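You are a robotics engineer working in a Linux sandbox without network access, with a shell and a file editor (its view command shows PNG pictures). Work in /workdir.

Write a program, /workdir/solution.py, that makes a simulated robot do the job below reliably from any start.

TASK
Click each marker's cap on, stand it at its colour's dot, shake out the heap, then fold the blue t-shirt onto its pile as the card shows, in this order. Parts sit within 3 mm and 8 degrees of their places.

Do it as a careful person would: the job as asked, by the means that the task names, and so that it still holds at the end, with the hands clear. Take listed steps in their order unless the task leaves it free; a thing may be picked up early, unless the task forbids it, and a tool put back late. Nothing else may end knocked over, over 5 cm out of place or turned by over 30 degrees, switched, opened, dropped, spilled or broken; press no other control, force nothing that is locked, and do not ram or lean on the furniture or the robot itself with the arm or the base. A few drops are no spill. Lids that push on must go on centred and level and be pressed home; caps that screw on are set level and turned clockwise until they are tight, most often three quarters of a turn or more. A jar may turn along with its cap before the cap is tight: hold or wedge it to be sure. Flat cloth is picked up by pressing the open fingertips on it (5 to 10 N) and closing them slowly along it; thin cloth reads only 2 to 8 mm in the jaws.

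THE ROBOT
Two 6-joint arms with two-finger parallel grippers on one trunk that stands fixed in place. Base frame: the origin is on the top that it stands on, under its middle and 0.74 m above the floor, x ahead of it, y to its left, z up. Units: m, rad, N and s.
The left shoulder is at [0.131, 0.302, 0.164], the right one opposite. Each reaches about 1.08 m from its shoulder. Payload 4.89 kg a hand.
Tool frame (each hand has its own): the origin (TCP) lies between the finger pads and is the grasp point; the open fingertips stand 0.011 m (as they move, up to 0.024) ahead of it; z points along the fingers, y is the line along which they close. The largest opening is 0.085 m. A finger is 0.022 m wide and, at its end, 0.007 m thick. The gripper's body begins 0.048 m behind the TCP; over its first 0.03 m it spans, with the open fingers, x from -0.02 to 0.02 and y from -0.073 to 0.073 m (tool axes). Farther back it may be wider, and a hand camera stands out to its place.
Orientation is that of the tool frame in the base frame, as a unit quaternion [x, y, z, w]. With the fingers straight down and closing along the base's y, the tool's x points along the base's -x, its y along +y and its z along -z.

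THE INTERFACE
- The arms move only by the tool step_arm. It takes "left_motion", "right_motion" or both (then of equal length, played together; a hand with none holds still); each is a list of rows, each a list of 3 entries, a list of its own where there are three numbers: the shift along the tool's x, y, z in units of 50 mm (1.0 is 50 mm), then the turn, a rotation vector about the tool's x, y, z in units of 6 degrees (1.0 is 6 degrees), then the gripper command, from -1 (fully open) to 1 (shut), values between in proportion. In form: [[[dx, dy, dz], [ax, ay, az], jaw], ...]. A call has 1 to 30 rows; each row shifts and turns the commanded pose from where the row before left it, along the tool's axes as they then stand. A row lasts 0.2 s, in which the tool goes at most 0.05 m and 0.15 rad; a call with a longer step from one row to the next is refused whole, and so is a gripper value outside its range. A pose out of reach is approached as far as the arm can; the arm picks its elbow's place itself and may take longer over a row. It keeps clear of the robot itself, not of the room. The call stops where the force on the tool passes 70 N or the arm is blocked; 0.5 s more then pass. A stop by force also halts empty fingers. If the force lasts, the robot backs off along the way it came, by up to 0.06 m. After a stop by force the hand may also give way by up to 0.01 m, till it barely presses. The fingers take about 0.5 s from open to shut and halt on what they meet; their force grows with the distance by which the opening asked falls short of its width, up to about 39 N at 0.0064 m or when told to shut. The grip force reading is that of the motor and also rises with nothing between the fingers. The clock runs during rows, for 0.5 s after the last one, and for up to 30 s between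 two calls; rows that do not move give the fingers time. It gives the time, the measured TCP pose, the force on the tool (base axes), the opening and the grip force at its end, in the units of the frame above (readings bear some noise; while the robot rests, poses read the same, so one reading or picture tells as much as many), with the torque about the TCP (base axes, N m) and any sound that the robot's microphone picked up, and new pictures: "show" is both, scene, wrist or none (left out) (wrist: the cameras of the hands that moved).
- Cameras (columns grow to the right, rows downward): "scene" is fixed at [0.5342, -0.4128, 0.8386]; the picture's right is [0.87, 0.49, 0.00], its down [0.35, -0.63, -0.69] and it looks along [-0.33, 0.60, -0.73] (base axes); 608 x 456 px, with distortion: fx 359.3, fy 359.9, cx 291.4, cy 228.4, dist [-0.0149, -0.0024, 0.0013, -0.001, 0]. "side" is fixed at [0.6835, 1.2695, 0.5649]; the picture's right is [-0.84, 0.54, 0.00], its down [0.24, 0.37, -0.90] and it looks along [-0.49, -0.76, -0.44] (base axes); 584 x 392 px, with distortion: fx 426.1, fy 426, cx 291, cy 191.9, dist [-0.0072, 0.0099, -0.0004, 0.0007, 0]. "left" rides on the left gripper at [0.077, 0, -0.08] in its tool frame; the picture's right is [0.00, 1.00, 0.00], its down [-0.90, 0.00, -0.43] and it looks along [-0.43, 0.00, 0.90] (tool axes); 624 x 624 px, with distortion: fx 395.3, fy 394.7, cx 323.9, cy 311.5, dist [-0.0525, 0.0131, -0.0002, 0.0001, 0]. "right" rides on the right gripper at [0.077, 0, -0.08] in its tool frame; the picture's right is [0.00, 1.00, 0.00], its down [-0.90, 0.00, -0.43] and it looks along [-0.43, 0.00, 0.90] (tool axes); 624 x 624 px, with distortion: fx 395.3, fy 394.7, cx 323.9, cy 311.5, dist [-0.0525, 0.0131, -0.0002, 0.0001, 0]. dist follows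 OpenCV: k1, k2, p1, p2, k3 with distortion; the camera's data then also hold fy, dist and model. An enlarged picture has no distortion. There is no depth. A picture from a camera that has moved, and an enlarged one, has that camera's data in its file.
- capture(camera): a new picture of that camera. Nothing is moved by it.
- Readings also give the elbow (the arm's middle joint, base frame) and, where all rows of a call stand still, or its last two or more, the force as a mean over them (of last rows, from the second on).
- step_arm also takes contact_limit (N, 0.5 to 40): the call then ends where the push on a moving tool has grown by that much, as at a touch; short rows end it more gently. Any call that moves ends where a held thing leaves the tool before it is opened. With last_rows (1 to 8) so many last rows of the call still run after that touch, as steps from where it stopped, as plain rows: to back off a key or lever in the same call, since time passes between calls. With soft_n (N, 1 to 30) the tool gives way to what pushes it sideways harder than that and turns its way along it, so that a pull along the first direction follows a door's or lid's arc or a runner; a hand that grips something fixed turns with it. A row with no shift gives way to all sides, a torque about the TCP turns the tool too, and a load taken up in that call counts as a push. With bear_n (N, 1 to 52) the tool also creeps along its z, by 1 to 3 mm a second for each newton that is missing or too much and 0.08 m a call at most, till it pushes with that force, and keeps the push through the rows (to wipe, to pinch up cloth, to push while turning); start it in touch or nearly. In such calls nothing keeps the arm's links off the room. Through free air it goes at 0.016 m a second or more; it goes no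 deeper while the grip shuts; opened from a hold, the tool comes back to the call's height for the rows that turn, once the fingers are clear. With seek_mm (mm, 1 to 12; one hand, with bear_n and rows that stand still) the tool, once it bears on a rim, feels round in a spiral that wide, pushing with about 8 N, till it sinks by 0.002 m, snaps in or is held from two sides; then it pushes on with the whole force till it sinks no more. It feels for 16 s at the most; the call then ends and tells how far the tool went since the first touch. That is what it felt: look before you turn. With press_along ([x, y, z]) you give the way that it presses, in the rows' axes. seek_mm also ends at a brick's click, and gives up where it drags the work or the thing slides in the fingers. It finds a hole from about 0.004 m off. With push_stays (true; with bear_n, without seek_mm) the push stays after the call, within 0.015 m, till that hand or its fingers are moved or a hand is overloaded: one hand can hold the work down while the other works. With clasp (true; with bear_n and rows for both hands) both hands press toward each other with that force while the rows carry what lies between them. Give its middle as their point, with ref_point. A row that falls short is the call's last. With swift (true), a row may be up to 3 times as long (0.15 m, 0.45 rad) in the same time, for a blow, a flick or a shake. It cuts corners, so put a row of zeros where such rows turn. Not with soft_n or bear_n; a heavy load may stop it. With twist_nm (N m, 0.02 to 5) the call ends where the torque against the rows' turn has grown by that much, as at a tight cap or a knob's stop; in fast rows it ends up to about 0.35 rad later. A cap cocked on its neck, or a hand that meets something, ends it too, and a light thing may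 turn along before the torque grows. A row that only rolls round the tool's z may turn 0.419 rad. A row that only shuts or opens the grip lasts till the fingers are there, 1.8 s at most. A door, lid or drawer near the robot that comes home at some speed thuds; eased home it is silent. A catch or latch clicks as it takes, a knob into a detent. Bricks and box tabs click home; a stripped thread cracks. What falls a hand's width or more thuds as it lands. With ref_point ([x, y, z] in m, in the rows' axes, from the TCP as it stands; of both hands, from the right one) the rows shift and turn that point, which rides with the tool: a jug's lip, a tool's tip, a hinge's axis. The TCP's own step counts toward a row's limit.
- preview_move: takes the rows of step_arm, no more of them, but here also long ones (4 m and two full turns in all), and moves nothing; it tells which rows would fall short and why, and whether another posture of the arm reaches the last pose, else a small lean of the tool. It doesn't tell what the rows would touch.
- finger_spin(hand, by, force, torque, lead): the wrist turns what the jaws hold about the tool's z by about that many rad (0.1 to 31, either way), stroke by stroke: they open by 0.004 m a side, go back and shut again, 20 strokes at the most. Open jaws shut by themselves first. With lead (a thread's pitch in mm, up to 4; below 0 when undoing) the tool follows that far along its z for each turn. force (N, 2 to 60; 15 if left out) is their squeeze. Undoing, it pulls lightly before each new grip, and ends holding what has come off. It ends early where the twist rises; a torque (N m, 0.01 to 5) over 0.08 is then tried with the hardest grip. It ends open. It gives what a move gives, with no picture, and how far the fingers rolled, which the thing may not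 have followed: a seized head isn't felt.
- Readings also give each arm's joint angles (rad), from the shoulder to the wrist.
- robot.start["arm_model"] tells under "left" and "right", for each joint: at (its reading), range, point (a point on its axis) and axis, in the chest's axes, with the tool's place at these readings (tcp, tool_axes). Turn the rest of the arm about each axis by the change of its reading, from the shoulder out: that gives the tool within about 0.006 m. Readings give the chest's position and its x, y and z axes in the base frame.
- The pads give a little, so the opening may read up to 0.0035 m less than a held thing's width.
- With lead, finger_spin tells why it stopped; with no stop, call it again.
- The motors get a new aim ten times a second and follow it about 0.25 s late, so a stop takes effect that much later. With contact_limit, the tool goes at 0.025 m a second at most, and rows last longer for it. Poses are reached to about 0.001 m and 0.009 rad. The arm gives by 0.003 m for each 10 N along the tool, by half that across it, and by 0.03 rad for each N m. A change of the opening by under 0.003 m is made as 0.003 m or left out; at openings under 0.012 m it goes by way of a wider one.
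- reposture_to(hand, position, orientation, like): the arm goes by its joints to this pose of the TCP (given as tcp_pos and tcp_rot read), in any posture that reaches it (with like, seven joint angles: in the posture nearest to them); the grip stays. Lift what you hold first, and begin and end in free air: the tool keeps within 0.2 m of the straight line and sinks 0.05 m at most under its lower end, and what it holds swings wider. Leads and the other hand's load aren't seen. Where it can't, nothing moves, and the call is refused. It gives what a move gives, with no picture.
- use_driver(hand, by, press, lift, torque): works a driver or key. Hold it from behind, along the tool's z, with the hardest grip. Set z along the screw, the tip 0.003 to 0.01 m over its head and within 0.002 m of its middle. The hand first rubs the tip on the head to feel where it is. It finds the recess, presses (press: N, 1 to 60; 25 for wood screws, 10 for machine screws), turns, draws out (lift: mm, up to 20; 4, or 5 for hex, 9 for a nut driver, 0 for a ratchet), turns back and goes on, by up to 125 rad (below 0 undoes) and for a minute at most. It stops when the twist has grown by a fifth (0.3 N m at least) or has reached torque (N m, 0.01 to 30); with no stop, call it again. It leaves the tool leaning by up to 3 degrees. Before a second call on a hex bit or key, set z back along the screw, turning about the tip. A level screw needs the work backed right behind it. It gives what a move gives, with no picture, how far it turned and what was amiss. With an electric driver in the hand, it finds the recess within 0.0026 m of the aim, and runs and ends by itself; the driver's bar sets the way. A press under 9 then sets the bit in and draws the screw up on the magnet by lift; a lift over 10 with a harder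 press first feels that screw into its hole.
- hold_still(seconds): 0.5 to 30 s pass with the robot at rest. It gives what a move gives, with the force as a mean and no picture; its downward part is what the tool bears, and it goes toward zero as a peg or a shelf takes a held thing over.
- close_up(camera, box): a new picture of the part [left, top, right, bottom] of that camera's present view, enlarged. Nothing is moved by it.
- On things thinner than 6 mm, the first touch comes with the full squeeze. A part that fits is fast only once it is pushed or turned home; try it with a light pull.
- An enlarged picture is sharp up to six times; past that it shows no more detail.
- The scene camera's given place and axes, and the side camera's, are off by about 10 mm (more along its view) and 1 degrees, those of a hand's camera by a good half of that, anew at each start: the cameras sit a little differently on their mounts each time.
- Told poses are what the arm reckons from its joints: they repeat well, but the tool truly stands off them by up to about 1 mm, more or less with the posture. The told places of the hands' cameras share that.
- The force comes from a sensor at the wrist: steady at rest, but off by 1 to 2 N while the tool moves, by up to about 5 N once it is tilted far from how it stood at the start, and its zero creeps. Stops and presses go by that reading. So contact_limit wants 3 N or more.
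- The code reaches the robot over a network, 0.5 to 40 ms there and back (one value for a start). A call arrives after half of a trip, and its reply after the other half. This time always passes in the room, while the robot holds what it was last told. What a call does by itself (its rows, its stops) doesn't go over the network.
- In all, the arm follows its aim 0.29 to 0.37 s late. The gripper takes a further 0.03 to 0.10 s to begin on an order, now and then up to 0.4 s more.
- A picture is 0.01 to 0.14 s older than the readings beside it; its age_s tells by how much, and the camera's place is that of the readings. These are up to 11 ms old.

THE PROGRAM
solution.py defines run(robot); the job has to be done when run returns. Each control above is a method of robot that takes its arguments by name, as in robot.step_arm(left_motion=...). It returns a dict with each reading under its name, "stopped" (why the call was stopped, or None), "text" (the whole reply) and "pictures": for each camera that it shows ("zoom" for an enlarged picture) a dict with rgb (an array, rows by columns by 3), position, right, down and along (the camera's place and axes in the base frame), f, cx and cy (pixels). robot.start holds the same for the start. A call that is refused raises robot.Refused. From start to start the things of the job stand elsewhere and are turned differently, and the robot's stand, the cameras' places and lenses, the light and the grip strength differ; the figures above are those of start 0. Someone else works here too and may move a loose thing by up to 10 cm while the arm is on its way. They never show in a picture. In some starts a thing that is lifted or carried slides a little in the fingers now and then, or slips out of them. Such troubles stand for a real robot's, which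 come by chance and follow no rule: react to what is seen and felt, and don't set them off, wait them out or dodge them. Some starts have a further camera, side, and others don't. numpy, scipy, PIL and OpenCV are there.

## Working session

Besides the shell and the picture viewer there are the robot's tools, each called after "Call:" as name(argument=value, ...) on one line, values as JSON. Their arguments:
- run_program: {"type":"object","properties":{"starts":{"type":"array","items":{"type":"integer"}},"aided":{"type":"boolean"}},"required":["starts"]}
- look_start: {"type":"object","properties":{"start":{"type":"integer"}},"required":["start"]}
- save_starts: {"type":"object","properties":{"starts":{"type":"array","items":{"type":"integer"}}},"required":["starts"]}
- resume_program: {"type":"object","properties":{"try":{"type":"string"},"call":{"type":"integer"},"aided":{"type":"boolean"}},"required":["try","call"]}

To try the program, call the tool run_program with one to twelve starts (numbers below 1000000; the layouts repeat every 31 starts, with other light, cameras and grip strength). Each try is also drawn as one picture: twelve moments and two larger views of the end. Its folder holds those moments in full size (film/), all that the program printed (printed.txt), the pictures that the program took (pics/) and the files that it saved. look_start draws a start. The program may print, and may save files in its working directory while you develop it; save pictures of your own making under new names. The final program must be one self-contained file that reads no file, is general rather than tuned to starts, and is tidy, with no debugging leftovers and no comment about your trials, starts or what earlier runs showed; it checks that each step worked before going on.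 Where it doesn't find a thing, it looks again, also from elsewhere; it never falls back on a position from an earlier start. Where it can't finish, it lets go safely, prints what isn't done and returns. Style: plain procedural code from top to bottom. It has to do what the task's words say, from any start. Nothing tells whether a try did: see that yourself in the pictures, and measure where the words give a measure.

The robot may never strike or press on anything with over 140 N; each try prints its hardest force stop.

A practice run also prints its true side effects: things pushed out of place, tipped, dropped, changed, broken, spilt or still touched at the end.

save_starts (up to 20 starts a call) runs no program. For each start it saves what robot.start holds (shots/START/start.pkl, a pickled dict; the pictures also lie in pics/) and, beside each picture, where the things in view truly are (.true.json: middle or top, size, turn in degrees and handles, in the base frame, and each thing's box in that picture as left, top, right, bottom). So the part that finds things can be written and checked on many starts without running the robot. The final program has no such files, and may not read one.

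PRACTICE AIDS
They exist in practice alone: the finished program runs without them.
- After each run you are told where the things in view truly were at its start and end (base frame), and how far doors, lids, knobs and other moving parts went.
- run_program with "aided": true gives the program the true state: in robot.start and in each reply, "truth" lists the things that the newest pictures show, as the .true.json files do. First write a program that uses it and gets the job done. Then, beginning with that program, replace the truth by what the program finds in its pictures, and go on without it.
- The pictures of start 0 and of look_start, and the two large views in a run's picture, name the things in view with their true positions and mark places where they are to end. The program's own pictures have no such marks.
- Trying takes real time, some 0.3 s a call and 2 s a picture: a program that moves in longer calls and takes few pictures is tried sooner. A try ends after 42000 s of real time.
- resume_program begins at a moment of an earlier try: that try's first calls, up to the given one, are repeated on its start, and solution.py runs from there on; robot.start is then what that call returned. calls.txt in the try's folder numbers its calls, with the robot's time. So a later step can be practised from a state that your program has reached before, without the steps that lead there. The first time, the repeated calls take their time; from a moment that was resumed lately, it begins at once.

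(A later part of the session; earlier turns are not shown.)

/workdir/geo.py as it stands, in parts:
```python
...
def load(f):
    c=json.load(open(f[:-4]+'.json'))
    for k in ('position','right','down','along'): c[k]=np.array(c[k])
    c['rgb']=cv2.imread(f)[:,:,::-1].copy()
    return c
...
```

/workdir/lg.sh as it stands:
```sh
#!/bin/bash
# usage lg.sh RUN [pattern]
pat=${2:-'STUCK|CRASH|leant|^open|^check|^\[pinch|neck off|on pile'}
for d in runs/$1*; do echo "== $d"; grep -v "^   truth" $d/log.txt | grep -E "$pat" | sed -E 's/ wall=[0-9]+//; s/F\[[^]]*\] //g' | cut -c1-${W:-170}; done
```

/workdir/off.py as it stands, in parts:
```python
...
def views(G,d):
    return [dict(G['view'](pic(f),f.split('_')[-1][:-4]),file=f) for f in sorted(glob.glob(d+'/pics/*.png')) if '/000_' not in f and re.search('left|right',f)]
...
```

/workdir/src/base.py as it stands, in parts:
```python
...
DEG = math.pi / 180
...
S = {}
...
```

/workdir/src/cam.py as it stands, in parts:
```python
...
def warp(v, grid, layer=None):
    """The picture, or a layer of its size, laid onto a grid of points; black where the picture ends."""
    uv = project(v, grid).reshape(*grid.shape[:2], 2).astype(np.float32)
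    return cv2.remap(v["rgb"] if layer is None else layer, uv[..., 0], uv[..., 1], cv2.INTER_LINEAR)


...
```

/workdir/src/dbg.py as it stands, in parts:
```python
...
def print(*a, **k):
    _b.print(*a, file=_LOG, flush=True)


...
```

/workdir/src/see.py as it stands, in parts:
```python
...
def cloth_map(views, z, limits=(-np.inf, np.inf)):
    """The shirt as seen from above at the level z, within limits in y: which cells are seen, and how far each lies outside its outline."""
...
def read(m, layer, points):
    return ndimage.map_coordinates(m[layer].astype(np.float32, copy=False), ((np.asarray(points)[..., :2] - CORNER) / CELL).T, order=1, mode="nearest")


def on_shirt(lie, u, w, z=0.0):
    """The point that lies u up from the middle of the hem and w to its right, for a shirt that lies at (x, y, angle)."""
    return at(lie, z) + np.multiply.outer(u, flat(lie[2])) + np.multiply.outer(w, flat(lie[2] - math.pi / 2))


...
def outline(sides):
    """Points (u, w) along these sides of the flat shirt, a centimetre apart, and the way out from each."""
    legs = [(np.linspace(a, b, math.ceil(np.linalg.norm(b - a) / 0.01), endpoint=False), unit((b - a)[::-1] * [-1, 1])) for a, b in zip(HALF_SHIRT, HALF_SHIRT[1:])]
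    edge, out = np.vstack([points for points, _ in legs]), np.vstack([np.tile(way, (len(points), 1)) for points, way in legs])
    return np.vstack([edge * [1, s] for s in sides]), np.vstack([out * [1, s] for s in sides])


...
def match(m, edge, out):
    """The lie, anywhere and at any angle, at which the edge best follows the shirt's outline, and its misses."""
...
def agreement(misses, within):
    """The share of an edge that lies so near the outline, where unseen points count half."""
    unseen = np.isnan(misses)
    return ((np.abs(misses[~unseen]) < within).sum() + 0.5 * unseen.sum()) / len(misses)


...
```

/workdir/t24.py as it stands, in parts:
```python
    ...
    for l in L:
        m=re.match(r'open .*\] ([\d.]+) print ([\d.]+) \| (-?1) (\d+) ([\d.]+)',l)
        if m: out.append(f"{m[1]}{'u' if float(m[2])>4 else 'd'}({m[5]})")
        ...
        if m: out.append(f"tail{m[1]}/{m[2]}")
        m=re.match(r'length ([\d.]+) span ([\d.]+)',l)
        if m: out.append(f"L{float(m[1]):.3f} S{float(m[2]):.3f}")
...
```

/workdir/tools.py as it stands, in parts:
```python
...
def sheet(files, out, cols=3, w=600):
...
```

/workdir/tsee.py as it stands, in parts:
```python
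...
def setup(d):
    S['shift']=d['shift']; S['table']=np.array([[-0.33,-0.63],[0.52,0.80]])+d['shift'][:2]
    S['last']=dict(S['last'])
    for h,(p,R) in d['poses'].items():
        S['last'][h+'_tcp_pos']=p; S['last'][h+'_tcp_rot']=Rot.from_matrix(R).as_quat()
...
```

View /workdir/tmp/a.png

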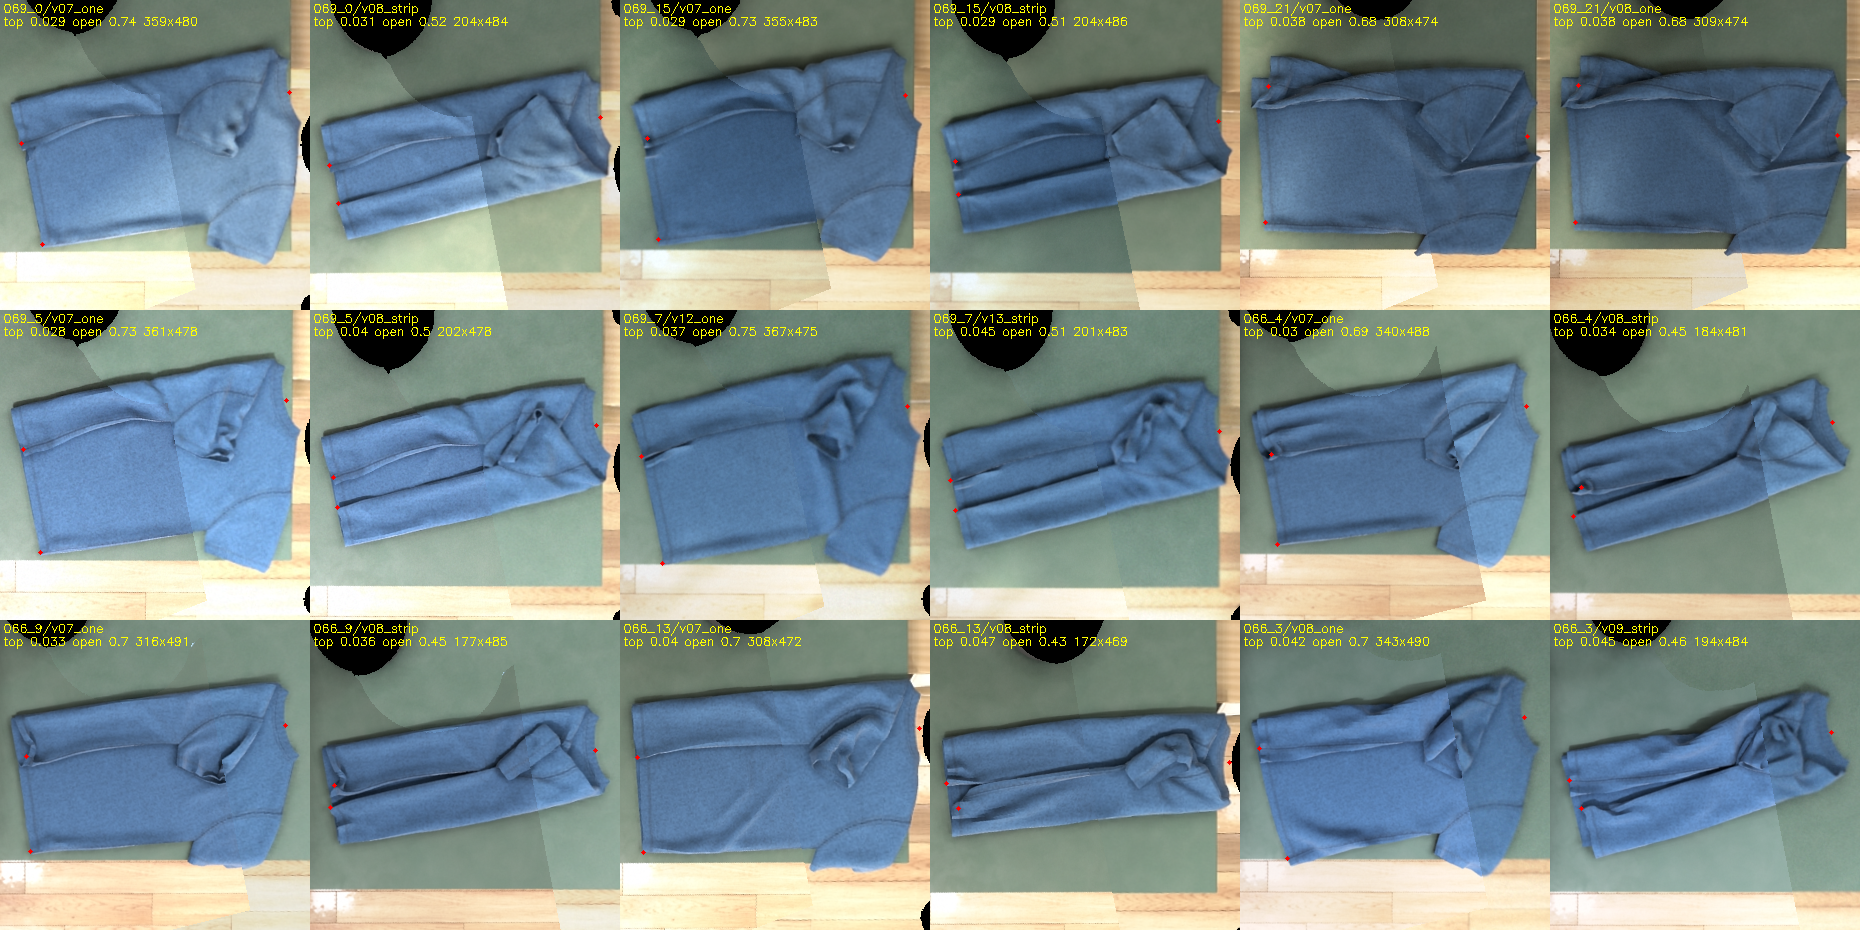

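```bash
cd /workdir && python - <<'E'
import cv2,numpy as np
ims=[cv2.imread(f'runs/069_start{n}/sheet.png') for n in (0,5,7,15)]
cv2.imwrite('tmp/a.png',np.vstack([i[:260] for i in ims]))
E
for n in 0 5 7 15; do echo == $n; grep -E "truth (hang l|pile)|^collar|^sides" runs/069_start$n/log.txt | sed -E "s/'size.*'top_z'/top/" | cut -c1-420; done; cat tsee.py
```

```text
== 0
collar (np.float64(0.47446535757762925), np.float64(-0.021946409105716075)) 97.06091177463531 0.002153327758280753 (np.float64(0.47443622630455873), np.float64(-0.019507601913771114))
sides [np.float64(-0.08500000000000003), np.float64(0.10800000000000008)]
   truth pile {'corners': [[0.466, -0.077, 0.038], [0.452, 0.132, 0.082], [0.247, 0.118, 0.079], [0.262, -0.083, 0.034]], 'top_z': 0.089, 'own_corners': [[0.406, 0.123, 0.057], [0.304, 0.104, 0.066], [0.407, 0.029, 0.069], [0.299, 0.044, 0.065]], 'lies_open': 0.28, 'neck': [0.346, 0.143, 0.052]}
   truth hang l [0.489 0.161 0.286] [91.  0.] r [0.491 0.004 0.286] [271. -15.] [[0.492, 0.024, 0.303], [0.488, 0.13, 0.291]] [0.502, 0.083, 0.282] 0.315
   truth pile {'corners': [[0.464, -0.016, 0.061], [0.474, 0.185, 0.054], [0.245, 0.183, 0.056], [0.252, -0.029, 0.06]], 'top_z': 0.093, 'own_corners': [[0.261, 0.023, 0.06], [0.275, 0.127, 0.059], [0.381, 0.027, 0.06], [0.36, 0.138, 0.056]], 'lies_open': 0.28, 'neck': [0.26, 0.087, 0.057]}
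== 5
collar (np.float64(0.47300000000000003), np.float64(0.002000000000000037)) 92.95484125614168 0.0024214091245085 (np.float64(0.4723180617895624), np.float64(-0.001979464144452743))
sides [np.float64(-0.08900000000000001), np.float64(0.10000000000000012)]
   truth pile {'corners': [[0.474, -0.065, 0.043], [0.447, 0.144, 0.06], [0.295, 0.159, 0.052], [0.264, -0.076, 0.044]], 'top_z': 0.089, 'own_corners': [[0.417, 0.119, 0.057], [0.284, 0.112, 0.062], [0.41, 0.036, 0.067], [0.319, 0.057, 0.07]], 'lies_open': 0.27, 'neck': [0.353, 0.145, 0.052]}
   truth hang l [0.488 0.162 0.285] [91. -0.] r [0.491 0.005 0.287] [271. -15.] [[0.491, 0.031, 0.3], [0.489, 0.162, 0.284]] [0.505, 0.095, 0.289] 0.314
   truth pile {'corners': [[0.465, -0.018, 0.059], [0.473, 0.186, 0.062], [0.238, 0.182, 0.059], [0.248, -0.027, 0.058]], 'top_z': 0.088, 'own_corners': [[0.257, 0.024, 0.062], [0.273, 0.159, 0.065], [0.387, 0.032, 0.072], [0.349, 0.128, 0.055]], 'lies_open': 0.28, 'neck': [0.259, 0.09, 0.056]}
== 7
collar (np.float64(0.47000000000000014), np.float64(0.0020000000000000412)) 93.10170614719392 0.0024750069715082645 (np.float64(0.4683028389232444), np.float64(-0.0017501990056390353))
sides [np.float64(-0.10099999999999999), np.float64(0.0920000000000001)]
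   truth pile {'corners': [[0.477, -0.068, 0.032], [0.45, 0.144, 0.061], [0.274, 0.137, 0.055], [0.272, -0.081, 0.034]], 'top_z': 0.088, 'own_corners': [[0.405, 0.122, 0.057], [0.316, 0.12, 0.056], [0.396, 0.037, 0.058], [0.331, 0.06, 0.076]], 'lies_open': 0.27, 'neck': [0.357, 0.145, 0.052]}
   truth hang l [0.489 0.163 0.286] [91.  0.] r [0.493 0.008 0.287] [271. -15.] [[0.495, 0.038, 0.3], [0.499, 0.124, 0.297]] [0.508, 0.073, 0.288] 0.316
   truth pile {'corners': [[0.455, -0.028, 0.06], [0.445, 0.175, 0.075], [0.25, 0.178, 0.053], [0.24, -0.021, 0.061]], 'top_z': 0.106, 'own_corners': [[0.258, 0.033, 0.059], [0.263, 0.119, 0.061], [0.346, 0.036, 0.068], [0.357, 0.113, 0.055]], 'lies_open': 0.27, 'neck': [0.238, 0.076, 0.06]}
== 15
collar (np.float64(0.47488389642009404), np.float64(-0.015961024804157172)) 96.98776042461397 0.0025186651152057636 (np.float64(0.4740360205275004), np.float64(-0.018853117923744948))
sides [np.float64(-0.087), np.float64(0.10200000000000009)]
   truth pile {'corners': [[0.471, -0.07, 0.043], [0.436, 0.146, 0.059], [0.26, 0.133, 0.058], [0.26, -0.087, 0.036]], 'top_z': 0.091, 'own_corners': [[0.413, 0.118, 0.06], [0.286, 0.101, 0.068], [0.393, 0.036, 0.067], [0.299, 0.051, 0.064]], 'lies_open': 0.28, 'neck': [0.343, 0.143, 0.052]}
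   truth hang l [0.488 0.161 0.287] [91.  0.] r [0.492 0.005 0.287] [271. -15.] [[0.493, 0.028, 0.3], [0.487, 0.15, 0.292]] [0.506, 0.088, 0.281] 0.311
   truth pile {'corners': [[0.456, 0.196, 0.056], [0.242, 0.18, 0.057], [0.244, -0.012, 0.058], [0.454, -0.005, 0.083]], 'top_z': 0.095, 'own_corners': [[0.264, 0.023, 0.059], [0.269, 0.146, 0.059], [0.355, 0.04, 0.059], [0.342, 0.138, 0.056]], 'lies_open': 0.28, 'neck': [0.241, 0.088, 0.058]}
import sys, pickle, numpy as np, time, glob, cv2
from tools import sheet
G={}
exec(''.join(open('src/'+f).read() for f in ['base.py','kin.py','cam.py','rods.py','markers.py','cloth.py','see.py']),G)
globals().update(G)
np.set_printoptions(precision=3,suppress=True,linewidth=200)
class R_: start=pickle.load(open('shots/0/start.pkl','rb'))
begin(R_)
def setup(d):
    S['shift']=d['shift']; S['table']=np.array([[-0.33,-0.63],[0.52,0.80]])+d['shift'][:2]
    S['last']=dict(S['last'])
    for h,(p,R) in d['poses'].items():
        S['last'][h+'_tcp_pos']=p; S['last'][h+'_tcp_rot']=Rot.from_matrix(R).as_quat()
def draw(m,marks=(),text='',box=None):
    im=np.ascontiguousarray(m['rgb'][:,:,::-1]); im[(np.abs(m['outside'])<0.0012)&m['seen']]=(255,255,255)
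    for pts,col in marks:
        for p in np.reshape(pts,(-1,3)): cv2.circle(im,tuple(((p[:2]-CORNER)/CELL).round().astype(int)[::-1].tolist()),1,col,-1)
    lo=((np.array(box or [-0.1,0.18])+[0,S['shift'][1]]-CORNER)/CELL).astype(int)
    im=im[lo[0]:lo[0]+360,lo[1]:lo[1]+340].copy()
    for k,t in enumerate(text.split('\n')): cv2.putText(im,t,(3,13+14*k),0,0.42,(0,255,255),1)
    return im
if __name__=='__main__':
    ims=[]
    for f in [f for a in sys.argv[1:] for f in sorted(glob.glob(a))]:
        d=pickle.load(open(f,'rb')); setup(d)
        views=d.get('views') or [dict(d['v'],hidden=hidden_in(d['v'],True))]
        t=time.time(); m=cloth_map(views,0.003); t1=time.time()
        if m is None: print(f,'none'); continue
        res=[(match(m,*side_piece(s)),s) for s in (1,-1)]
        (lie,miss),s=max(res,key=lambda r:agreement(r[0][1],0.008))
        e=outline([1,-1])[0]; l2,m2=refine(m,lie,e)
        txt=f"{f[5:].replace('start','')[:-4]} s{s} {[round(agreement(r[0][1],0.008),2) for r in res]}\nflat {agreement(m2,0.012):.2f} print {print_area(m)*1e4:.0f} ang {lie[2]/DEG:.0f}"
        print(txt.replace('\n',' '),f'{t1-t:.1f} {time.time()-t1:.1f}')
        ims.append(draw(m,[(on_shirt(lie,*e.T),(0,0,255))],txt))
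    sheet(ims,'tmp/a.png',4,340)
```

View /workdir/tmp/a.png

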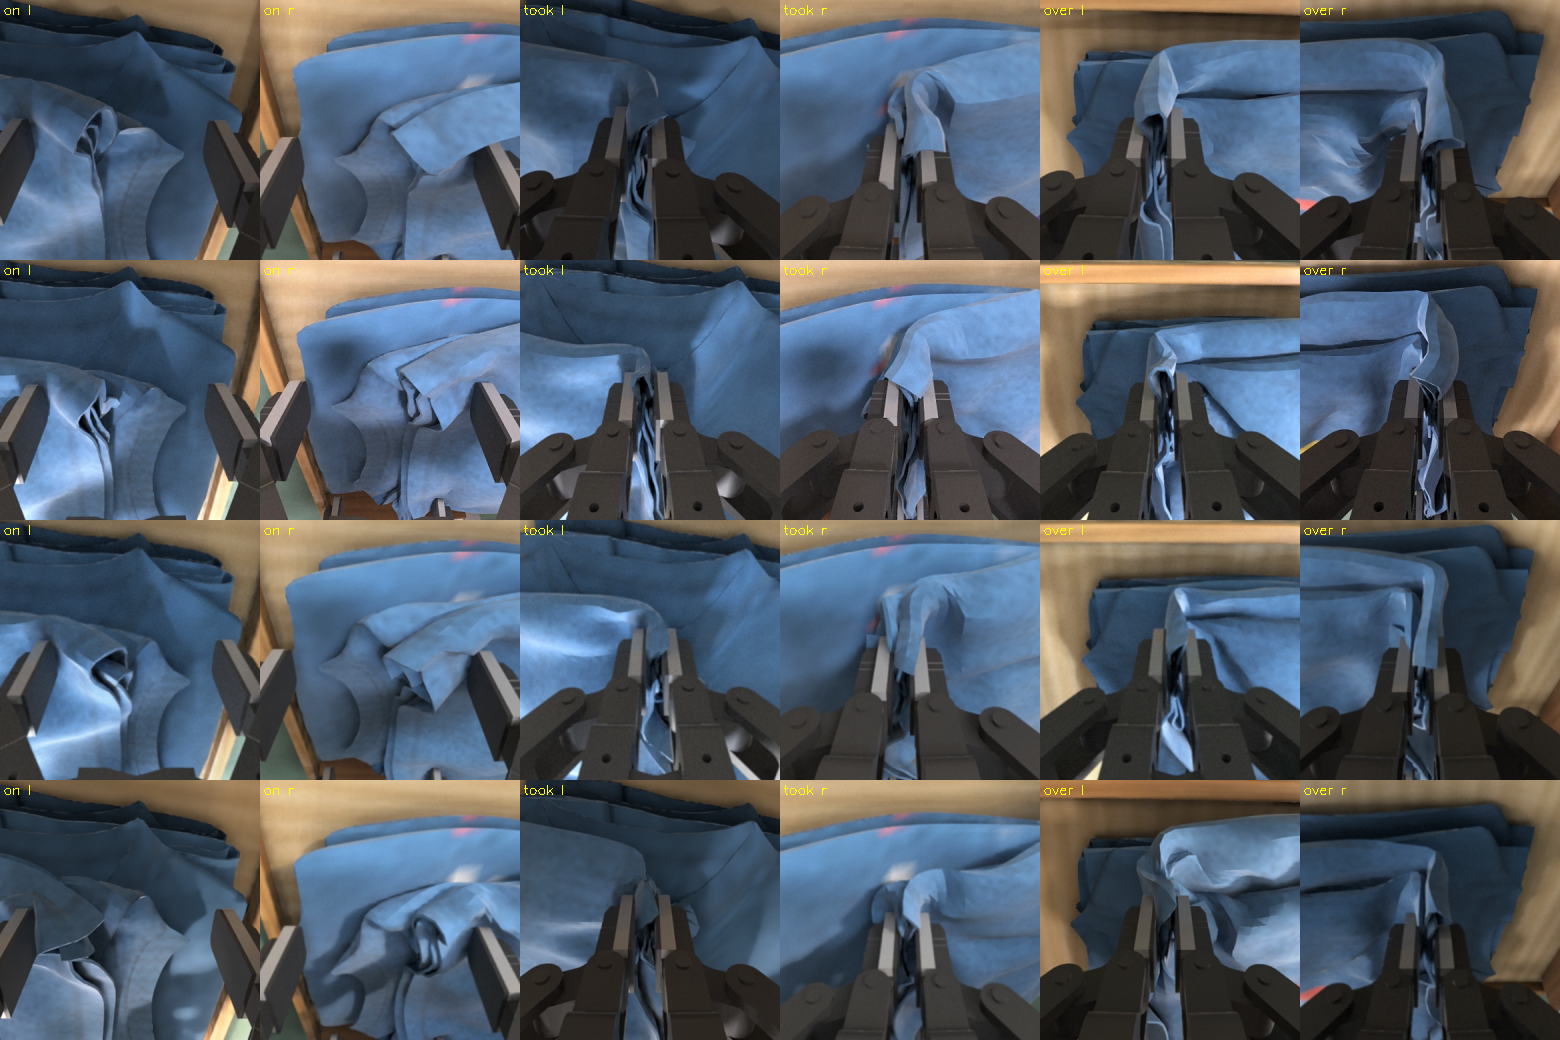

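```bash
cd /workdir && cat > t25.py <<'E'
from tsee import *
import re
ims=[];n=230
for dr in sorted(glob.glob('runs/06[689]_*')):
    f=glob.glob(dr+'/v*_heap.pkl')
    log=open(dr+'/log.txt').read()
    mm=re.search(r'\[pinch l\[\s*(\d+)\..*?l \[(.*?)\].*?w([\d.]+)',log); L=re.search(r'length ([\d.]+) span ([\d.]+)',log); o=re.findall(r'open .*\] ([\d.]+) print ([\d.]+) \| (-?1) (\d+) ([\d.]+)',log)
    if not f or not L: continue
    d=pickle.load(open(f[0],'rb')); setup(d); m=cloth_map(d['views'],-0.03); c=m['points'].mean(0); half=0.15
    g=np.dstack([*np.meshgrid(c[0]+np.linspace(-half,half,n),c[1]+np.linspace(-half,half,n),indexing='ij'),np.full((n,n),-0.025)])
    im=np.ascontiguousarray(warp(d['views'][0],g)[:,:,::-1]); px=lambda p: tuple(int(x) for x in (((np.array(p[:2])-c)/half/2+0.5)*n)[::-1])
    p=eval(mm[2]); cv2.circle(im,px(p),3,(0,255,0),-1)
    t=d['truth']
    for k,q in enumerate(t['own_corners']+[t['neck']]): cv2.putText(im,'hHcCn'[k],px(q),0,0.4,(0,0,255),1)
    cv2.putText(im,f"{dr[5:].replace('start','')} {mm[1]} L{float(L[1]):.3f} {o[0][4] if o else ''} {o[1][0] if o[1:] else ''}",(3,12),0,0.4,(0,255,255),1)
    ims.append((float(L[1]),im))
ims=[i for _,i in sorted(ims,key=lambda a:a[0])]; ims+=[ims[0]*0]*(-len(ims)%8)
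cv2.imwrite('tmp/a.png',np.vstack([np.hstack(ims[i:i+8]) for i in range(0,len(ims),8)]))
E
python t25.py
```

```text
(no output)
```

View /workdir/tmp/a.png

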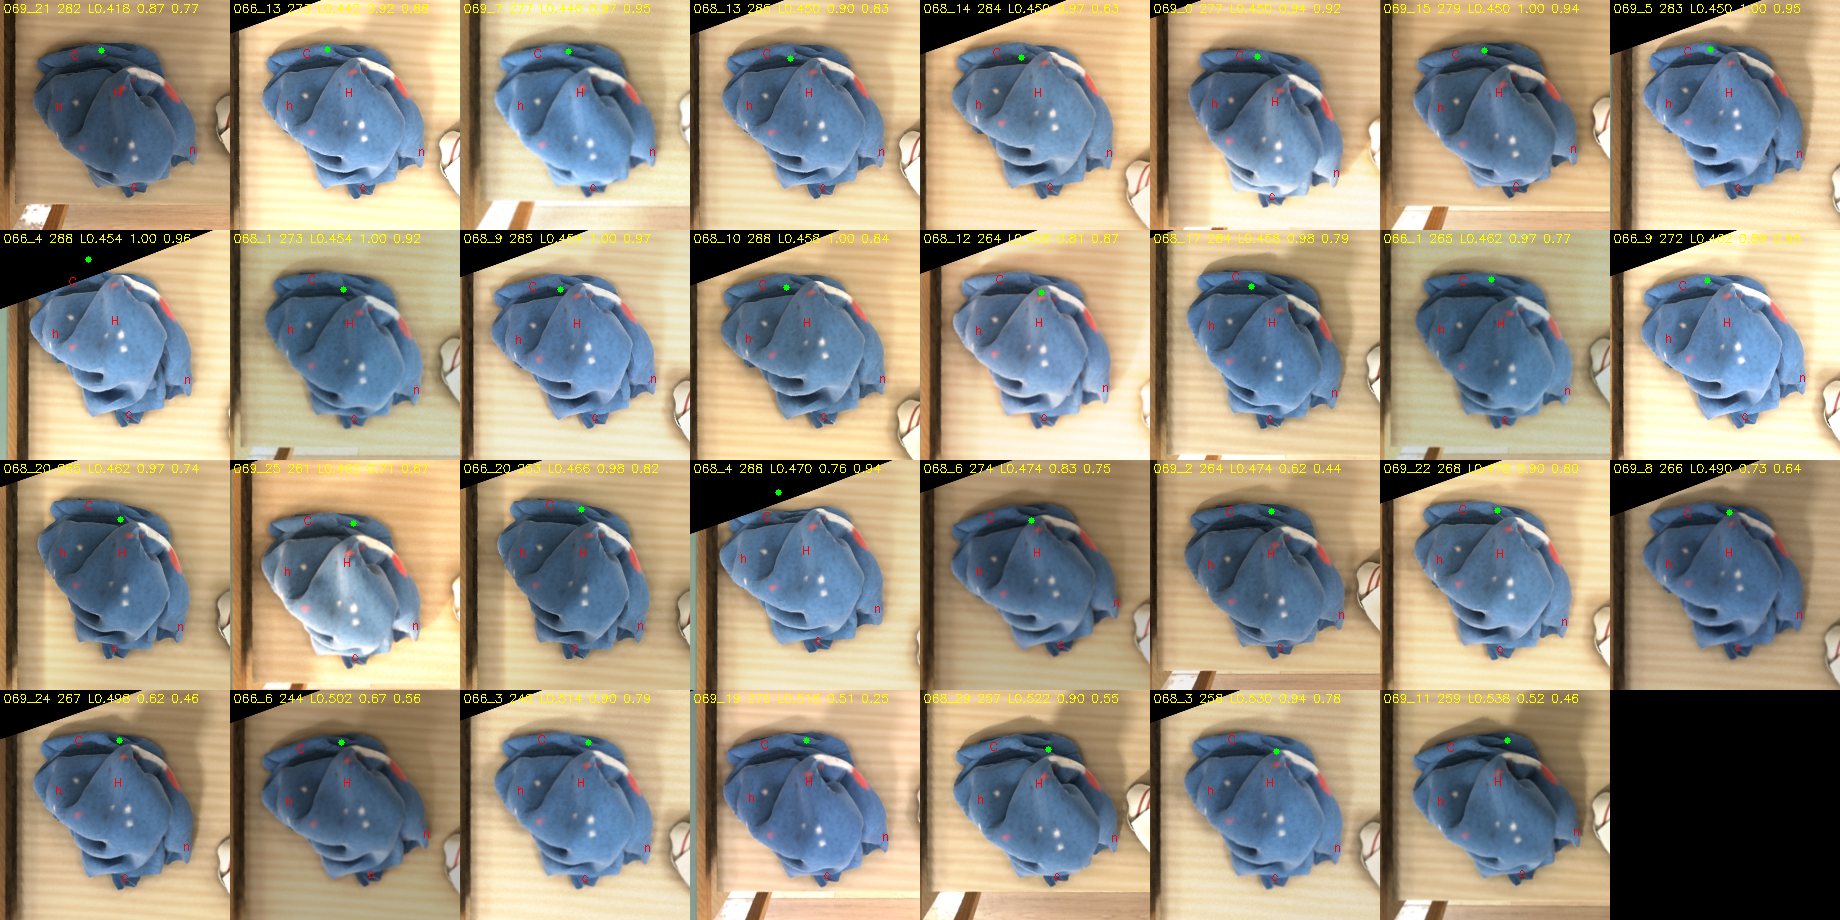

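```bash
cd /workdir && ls runs/*/v*stereo.pkl && cat > t26.py <<'E'
from tsee import *
import os
def relief(views, pile, sig=5):
    levels=np.arange(0.0,0.125,0.002)
    uw=np.meshgrid(np.arange(0.17,-0.17,-0.001),np.arange(-0.16,0.16,0.001),indexing='ij')
    fine=[]
    for v in views:
        g=np.log(v['rgb'].astype(np.float32).sum(-1)+20)
        g=cv2.GaussianBlur(g,(0,0),0.8)-cv2.GaussianBlur(g,(0,0),3)
        fine.append(g/np.sqrt(cv2.GaussianBlur(g*g,(0,0),4)+1e-6)*(1-v['hidden']))
    sc=[]
    for z in levels:
        w=np.array([warp(v,on_shirt(pile,*uw,z),f) for v,f in zip(views,fine)])
        sc.append(cv2.GaussianBlur((w.sum(0)**2-(w*w).sum(0))/len(w)/(len(w)-1),(0,0),sig))
    sc=np.array(sc)
    return levels[sc.argmax(0)],sc.max(0),warp(views[0],on_shirt(pile,*uw,0.07))
rows=[]
for f in sorted(glob.glob('runs/*/v*stereo.pkl')):
    d=pickle.load(open(f,'rb')); setup(d); k=int(os.path.basename(f)[1:3])
    v0=pickle.load(open(f.replace(f'v{k:02d}_stereo',f'v{k-1:02d}_pile'),'rb'))['views']
    t=time.time(); h,s,im=relief(v0+d['views'],np.array([0.351,0.081,181*DEG])+d['shift'])
    c=h[80:260,80:240]
    print(f,d['truth']['top_z'],np.percentile(c,[5,50,95,99.5]),np.median(s[80:260,80:240]),time.time()-t)
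    rows.append(np.vstack([im[:,:,::-1],cv2.applyColorMap(np.clip((h-0.04)/0.07*255,0,255).astype(np.uint8),cv2.COLORMAP_JET),np.dstack([np.clip(s*255,0,255).astype(np.uint8)]*3)]))
cv2.imwrite('tmp/a.png',np.hstack(rows))
E
python t26.py
```

```text
runs/068_start1/v01_barestereo.pkl
runs/068_start10/v01_barestereo.pkl
runs/068_start10/v14_stereo.pkl
runs/068_start12/v01_barestereo.pkl
runs/068_start13/v01_barestereo.pkl
runs/068_start13/v14_stereo.pkl
runs/068_start14/v01_barestereo.pkl
runs/068_start17/v01_barestereo.pkl
runs/068_start20/v01_barestereo.pkl
runs/068_start29/v01_barestereo.pkl
runs/068_start29/v15_stereo.pkl
runs/068_start3/v01_barestereo.pkl
runs/068_start4/v01_barestereo.pkl
runs/068_start6/v01_barestereo.pkl
runs/068_start9/v01_barestereo.pkl
runs/069_start0/v12_stereo.pkl
runs/069_start15/v12_stereo.pkl
runs/069_start5/v12_stereo.pkl
runs/069_start7/v17_stereo.pkl
runs/068_start1/v01_barestereo.pkl 0.088 [0.036 0.042 0.048 0.05 ] 0.70673025 7.457475900650024
runs/068_start10/v01_barestereo.pkl 0.088 [0.036 0.042 0.05  0.096] 0.5349301 6.379352807998657
runs/068_start10/v14_stereo.pkl 0.087 [0.068 0.078 0.084 0.094] 0.5793525 4.239355087280273
runs/068_start12/v01_barestereo.pkl 0.088 [0.038 0.044 0.052 0.084] 0.5504447 6.515216588973999
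runs/068_start13/v01_barestereo.pkl 0.088 [0.036 0.042 0.048 0.05 ] 0.6888739 6.553838491439819
runs/068_start13/v14_stereo.pkl 0.101 [0.068 0.074 0.086 0.094] 0.6792485 4.408326148986816
runs/068_start14/v01_barestereo.pkl 0.088 [0.032 0.04  0.048 0.082] 0.5298437 6.53302264213562
runs/068_start17/v01_barestereo.pkl 0.087 [0.038 0.044 0.05  0.05 ] 0.66256696 6.59110164642334
runs/068_start20/v01_barestereo.pkl 0.087 [0.036 0.042 0.048 0.05 ] 0.6609055 6.340997695922852
runs/068_start29/v01_barestereo.pkl 0.088 [0.028 0.034 0.042 0.046] 0.6146674 6.426761627197266
runs/068_start29/v15_stereo.pkl 0.088 [0.062 0.072 0.082 0.084] 0.56298983 4.34892463684082
runs/068_start3/v01_barestereo.pkl 0.088 [0.038 0.042 0.05  0.05 ] 0.7210612 6.534187316894531
runs/068_start4/v01_barestereo.pkl 0.088 [0.04  0.044 0.05  0.052] 0.6672086 6.444562196731567
runs/068_start6/v01_barestereo.pkl 0.088 [0.038 0.044 0.05  0.052] 0.7204965 6.180892467498779
runs/068_start9/v01_barestereo.pkl 0.088 [0.036 0.042 0.048 0.05 ] 0.72869074 6.397723197937012
runs/069_start0/v12_stereo.pkl 0.093 [0.056 0.068 0.084 0.09 ] 0.60074717 4.160781621932983
runs/069_start15/v12_stereo.pkl 0.095 [0.06  0.074 0.088 0.094] 0.6264625 3.0805583000183105
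runs/069_start5/v12_stereo.pkl 0.088 [0.058 0.076 0.086 0.088] 0.64803743 2.839573383331299
runs/069_start7/v17_stereo.pkl 0.106 [0.064 0.08  0.104 0.106] 0.6284514 2.8107433319091797
```

View /workdir/tmp/a.png

```text
read_image /workdir/tmp/a.png failed: ret.returncode=1, ret.stderr=b'convert: the picture is 6080x1020 pixels; each side may be at most 4096\n'
```

```bash
cd /workdir && python - <<'E'
import cv2,numpy as np
a=cv2.imread('tmp/a.png'); cv2.imwrite('tmp/a.png',np.hstack([a[:680,320*k:320*k+320] for k in (0,2,5,10,15,16,17,18)]))
E
```

```text
(no output)
```

View /workdir/tmp/a.png

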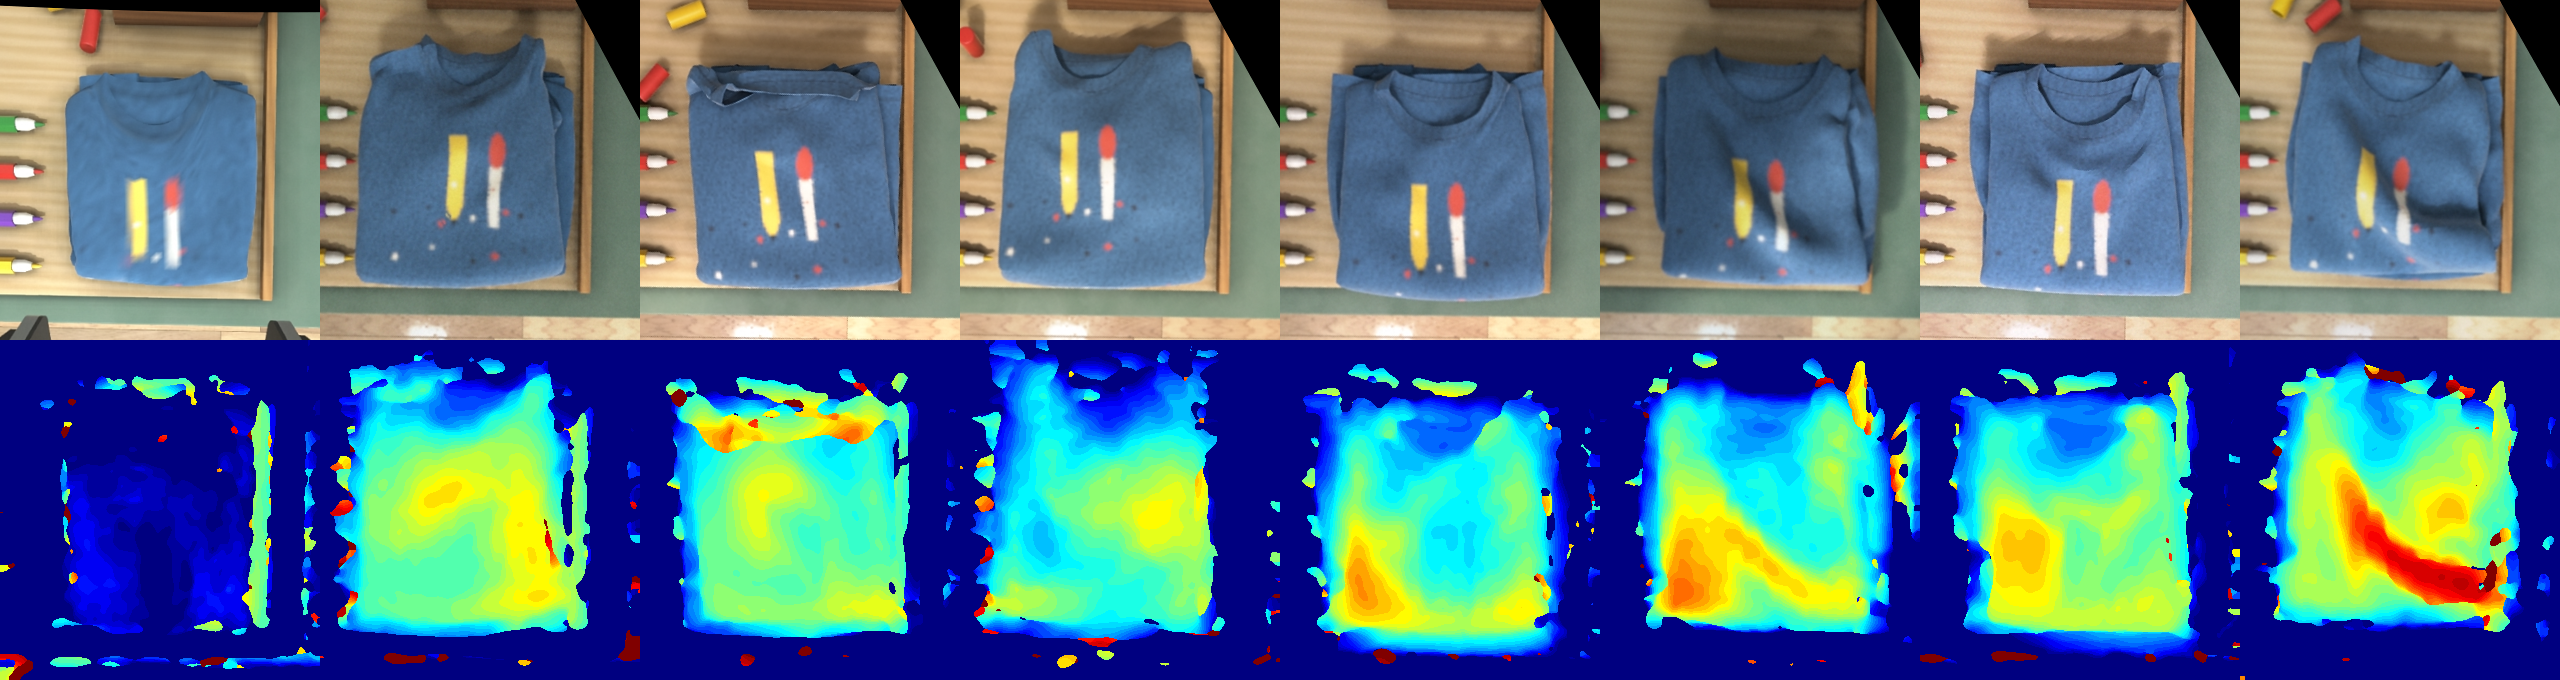

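```bash
cd /workdir && grep -n "def pinch" -A 22 src/cloth_v4.py | cut -c1-200; grep -n "def edge_at" -A 3 src/shirt_v1.py; grep -n "pinch(" src/shirt_v1.py | cut -c1-170; ./lg.sh 066 '^\[pinch r.* l\[|STUCK' | sed -E 's/\| [lr] \[[^]]*\]//g; s/ cost [0-9]+\] t=[0-9.]+//' | paste -sd' ' | sed 's/== runs/\n/g; s/\[pinch//g' | cut -c1-420
```

```text
119:def pinch(m, tracks, closing=None, width=0.024, layers=2):
120-    """Pinches so many layers at the cloth's edge, at the first point of each hand's track, and farther in if it gets too few. The hand leans
121-    so that its outer finger reaches the table while the inner one presses on the stack. Gives the legs that are planned from there on."""
122-    closing = closing or {h: -inward(m, t[0]) for h, t in tracks.items()}
123-    hover, down, *legs = plan({h: [t[0] + 0.07 * Z] + t for h, t in tracks.items()}, closing, (layers - 2) * 0.001 / width)
124-    approach({h: (p, R, width) for h, (p, R) in hover[0].items()})
125-    hands = list(tracks)
126-    for farther in (0, 0.004, 0.009):
127-        poses = {h: (down[-1][h][0] + farther * inward(m, tracks[h][0]), down[-1][h][1]) for h in hands}
128-        go(*({h: (p + above / R[2, 2] * R[:, 2], R, width + farther) for h, (p, R) in poses.items()} | {"step": step} for above, step in [(0.025, 0.035), (0.011, 0.008)]))
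129-        take(hands, width + farther)
130-        say("pinch " + " ".join(f"{h[0]}{lean_of(h).round()}" for h in tracks) + f" cost {S['plan cost']:.0f}")  #D
131-        hands = [h for h in hands if opening(h) < (layers - 1.2) * LAYER]
132-        if not hands:
133-            return legs
134-    raise Stuck("the fingers didn't get hold of the shirt")
135-
136-
137-def shake(hands, size, n):
138-    now = {h: pose(h) for h in hands}
139-    follow([[{h: (p - Z * down, R) for h, (p, R) in now.items()} for down in [size, 0] * n + [0, 0]]], step=0.14, swift=True)
140-
141-
49:def edge_at(m, point, way, depth=0.004):
50-    """The spot so deep inside the shirt's outline on a line through the point, on the side to which the way leads."""
51-    points = at(point, 0) + np.arange(-0.06, 0.06, 0.001)[:, None] * way
52-    inside = np.flatnonzero(read(m, "outside", points) < 0)
109:    follow(pinch(m, {"left": [spot, at(spot, 0.3), at((spot + tail) / 2 + 0.08 * X, 0.6), at(tail + 0.07 * way, 0.66)]}, closing, 0.03))
121:    pinch(m, {"right": [spot, at(spot, 0.22), slack["right"]]})
160:    legs = pinch(m, tracks, {"right": side * ways(lie)[1], "left": off_cuff})
221:    lay(pinch(m, tracks, {"right": out, "left": off_cuff}), 0.025)
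240:    follow(pinch(m, {h: [spots[h]] + whole[h] for h in HANDS}, closing, 0.03, V["hem layers"])[:4], 0.035)
268:    legs = pinch(m, tracks, {h: -out for h in HANDS}, 0.046, 8)

/066_start1  r[94. 30.] l[259. -15.]  w0.0015  w0.0015  r[276. -15.] l[332.  45.]  w0.0000  w0.0024  r[276. -15.] l[331.  45.]  w0.0020  w0.0024 
/066_start13  r[275. -15.] l[239.  -0.]  w0.0023  w0.0023  r[275.  -0.] l[289.  45.]  w0.0017  w0.0023  r[95. -0.] l[60. -0.]  w0.0023  w0.0017 
/066_start14 
/066_start20  r[97. 30.] l[241. -16.]  w0.0017  w0.0024  r[279. -15.] l[314.  30.]  w0.0019  w0.0024 
/066_start3  r[101.  -0.] l[246.  -0.]  w0.0017  w0.0043  r[96. 15.] l[310.  45.]  w0.0017  w0.0020  r[100.  15.] l[315.  45.]  w0.0020  w0.0020  r[101.  15.] l[66. -0.]  w0.0020  w0.0020 
/066_start4  r[96. 15.] l[241.  -0.]  w0.0020  w0.0020  r[159.  45.] l[335.  30.]  w0.0017  w0.0054  r[101.  15.] l[65.  0.]  w0.0054  w0.0020 
/066_start6  r[100.  15.] l[245.  -0.]  w0.0016  w0.0029  r[279. -15.] l[314.  30.]  w0.0016  w0.0026 
/066_start9  r[117.  30.] l[262. -15.]  w0.0015  w0.0025  r[119.  30.] l[354.  45.]  w0.0015  w0.0021  r[98. 15.] l[243.  -0.]  w0.0021  w0.0021
```

```bash
cd /workdir && cat > t27.py <<'E'
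from tsee import *
seenk=set(); rows=[]
for f in sorted(glob.glob('runs/06[689]*/v*_flat.pkl')):
    d=pickle.load(open(f,'rb')); setup(d); t=d['truth']
    if not t or t['lies_open']<0.8 or str(t['neck']) in seenk: continue
    seenk.add(str(t['neck']))
    m=cloth_map(d['views'],0.003); e=outline([1,-1])[0]
    lie,miss=match(m,*outline([1,-1]))
    on=(on_shirt(lie,*e.T)[:,:2]<S['table'][1]+0.015).all(1)&~np.isnan(miss)
    lm=[read(m,'outside',on_shirt(lie,np.array([0,0.03,0.455]),np.array([0.14,0.17,0.115])*s))*1000 for s in (-1,1)]
    rows.append((round((np.abs(miss[on])<0.010).mean(),2),round(agreement(miss,0.012),2),t['lies_open'],t['top_z'],f[5:-9].replace('start',''),d['shift'][:2].round(2),round(lie[2]/DEG),np.round(lm).astype(int).tolist()))
for r in sorted(rows,key=lambda r:r[0]): print(*r)
E
python t27.py
```

```text
0.42 0.48 0.86 0.028 069_8/v08 [0.  0.1] 100 [[11, 15, 12], [44, 23, 16]]
0.48 0.55 0.88 0.031 068_29/v07 [-0.   -0.05] 96 [[21, 13, 13], [24, 3, 4]]
0.49 0.56 0.85 0.032 069_2/v12 [0.05 0.05] 96 [[20, 29, 6], [52, 31, 2]]
0.51 0.56 0.83 0.029 066_6/v06 [-0. -0.] 92 [[33, 42, 7], [53, 29, 0]]
0.51 0.56 0.86 0.03 069_8/v09 [0.  0.1] 103 [[-2, 1, 32], [24, 4, 39]]
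0.53 0.56 0.87 0.028 069_2/v13 [0.05 0.05] 97 [[17, 30, 3], [44, 25, 2]]
0.57 0.61 0.86 0.03 069_22/v08 [0.  0.1] 107 [[-5, -5, 30], [6, -6, 54]]
0.59 0.63 0.91 0.025 068_14/v07 [-0.  -0.1] 94 [[29, 4, 10], [10, 11, 10]]
0.6 0.64 0.86 0.024 069_8/v06 [0.  0.1] 96 [[15, 23, 11], [21, 3, 0]]
0.61 0.66 0.88 0.026 069_8/v07 [0.  0.1] 97 [[6, 27, 6], [36, 18, 4]]
0.64 0.59 0.87 0.028 069_25/v09 [-0.  -0.1] 97 [[-1, 1, 25], [35, 16, 31]]
0.66 0.66 0.85 0.03 069_7/v10 [0. 0.] 107 [[0, -2, 56], [0, -9, 28]]
0.7 0.78 0.91 0.027 068_3/v07 [0.05 0.05] 98 [[16, 4, 8], [11, 11, 2]]
0.7 0.8 0.9 0.029 069_22/v09 [0.  0.1] 103 [[1, -11, 48], [1, -4, 9]]
0.7 0.67 0.9 0.026 069_25/v06 [-0.  -0.1] 95 [[-1, -4, 24], [18, -2, 14]]
0.71 0.75 0.92 0.023 068_6/v07 [-0. -0.] 101 [[4, -5, 20], [24, -1, 4]]
0.71 0.75 0.91 0.023 068_6/v08 [-0. -0.] 103 [[7, 6, 19], [24, 0, 4]]
0.72 0.8 0.93 0.022 069_2/v14 [0.05 0.05] 103 [[1, 1, 6], [29, 5, 11]]
0.73 0.79 0.92 0.025 068_17/v07 [0. 0.] 100 [[23, 2, 14], [2, 8, 9]]
0.73 0.74 0.92 0.029 068_20/v07 [-0.  0.] 96 [[36, -2, 5], [0, 23, 1]]
0.75 0.79 0.91 0.024 066_3/v06 [0.05 0.05] 98 [[8, -10, 17], [5, 1, 5]]
0.75 0.86 0.95 0.023 068_17/v08 [0. 0.] 99 [[5, 3, 2], [16, -3, 6]]
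0.75 0.77 0.91 0.022 069_21/v06 [ 0.  -0.1] 92 [[4, 6, 10], [12, 6, 6]]
0.75 0.8 0.92 0.028 069_22/v06 [0.  0.1] 99 [[2, -3, 10], [3, 2, 10]]
0.75 0.69 0.92 0.023 069_25/v07 [-0.  -0.1] 97 [[-1, 3, 12], [30, 6, 17]]
0.78 0.82 0.94 0.026 066_20/v06 [-0. -0.] 101 [[2, -10, 17], [0, 1, 2]]
0.79 0.84 0.97 0.025 068_10/v07 [0.  0.1] 102 [[0, -14, 13], [-2, 2, 1]]
0.8 0.87 0.94 0.028 068_12/v07 [0.05 0.05] 99 [[11, -1, 7], [-5, 20, 0]]
0.8 0.71 0.92 0.021 069_25/v08 [-0.  -0.1] 97 [[-4, 0, 13], [25, 4, 22]]
0.82 0.84 0.93 0.019 069_22/v07 [0.  0.1] 101 [[3, -2, 38], [-2, -4, 4]]
0.83 0.77 0.93 0.02 066_1/v06 [-0.  0.] 98 [[2, -4, 16], [4, 1, 11]]
0.88 0.95 0.97 0.015 069_5/v06 [ 0. -0.] 102 [[9, -11, 5], [-2, 6, 1]]
0.89 0.92 0.97 0.014 069_0/v06 [ 0. -0.] 102 [[3, -9, 9], [0, 4, 1]]
0.9 0.93 0.97 0.026 066_3/v07 [0.05 0.05] 100 [[-2, -2, 4], [10, -12, 1]]
0.9 0.94 0.95 0.018 068_4/v09 [-0.   0.1] 101 [[2, -3, 9], [12, -6, 6]]
0.91 0.92 0.96 0.018 068_1/v07 [-0. -0.] 102 [[0, -7, 10], [8, -2, 9]]
0.92 0.97 0.98 0.017 068_9/v07 [0.  0.1] 102 [[2, -4, 6], [-1, 4, -1]]
0.92 0.94 0.98 0.016 069_7/v11 [0. 0.] 103 [[1, -4, 6], [1, -4, 9]]
0.93 0.96 0.97 0.022 066_4/v06 [-0.   0.1] 99 [[-1, 1, 6], [-1, 2, 2]]
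0.93 0.94 0.96 0.016 069_15/v06 [ 0. -0.] 102 [[3, -14, 8], [0, 3, 3]]
0.93 0.95 0.98 0.017 069_7/v06 [0. 0.] 102 [[4, -9, 7], [-1, 4, 1]]
0.94 0.95 0.97 0.015 066_9/v06 [0.  0.1] 99 [[0, -11, 4], [1, 3, -1]]
0.95 0.85 0.94 0.017 068_29/v08 [-0.   -0.05] 99 [[1, -1, 10], [10, -4, 21]]
0.95 0.96 0.96 0.02 068_3/v08 [0.05 0.05] 100 [[0, -8, 2], [2, 1, 1]]
0.96 0.83 0.95 0.015 068_13/v07 [-0.  -0.1] 99 [[-2, -10, 6], [1, 1, 29]]
0.99 0.88 0.95 0.02 066_13/v06 [-0.  -0.1] 95 [[-3, -1, 5], [-1, 3, 3]]
```

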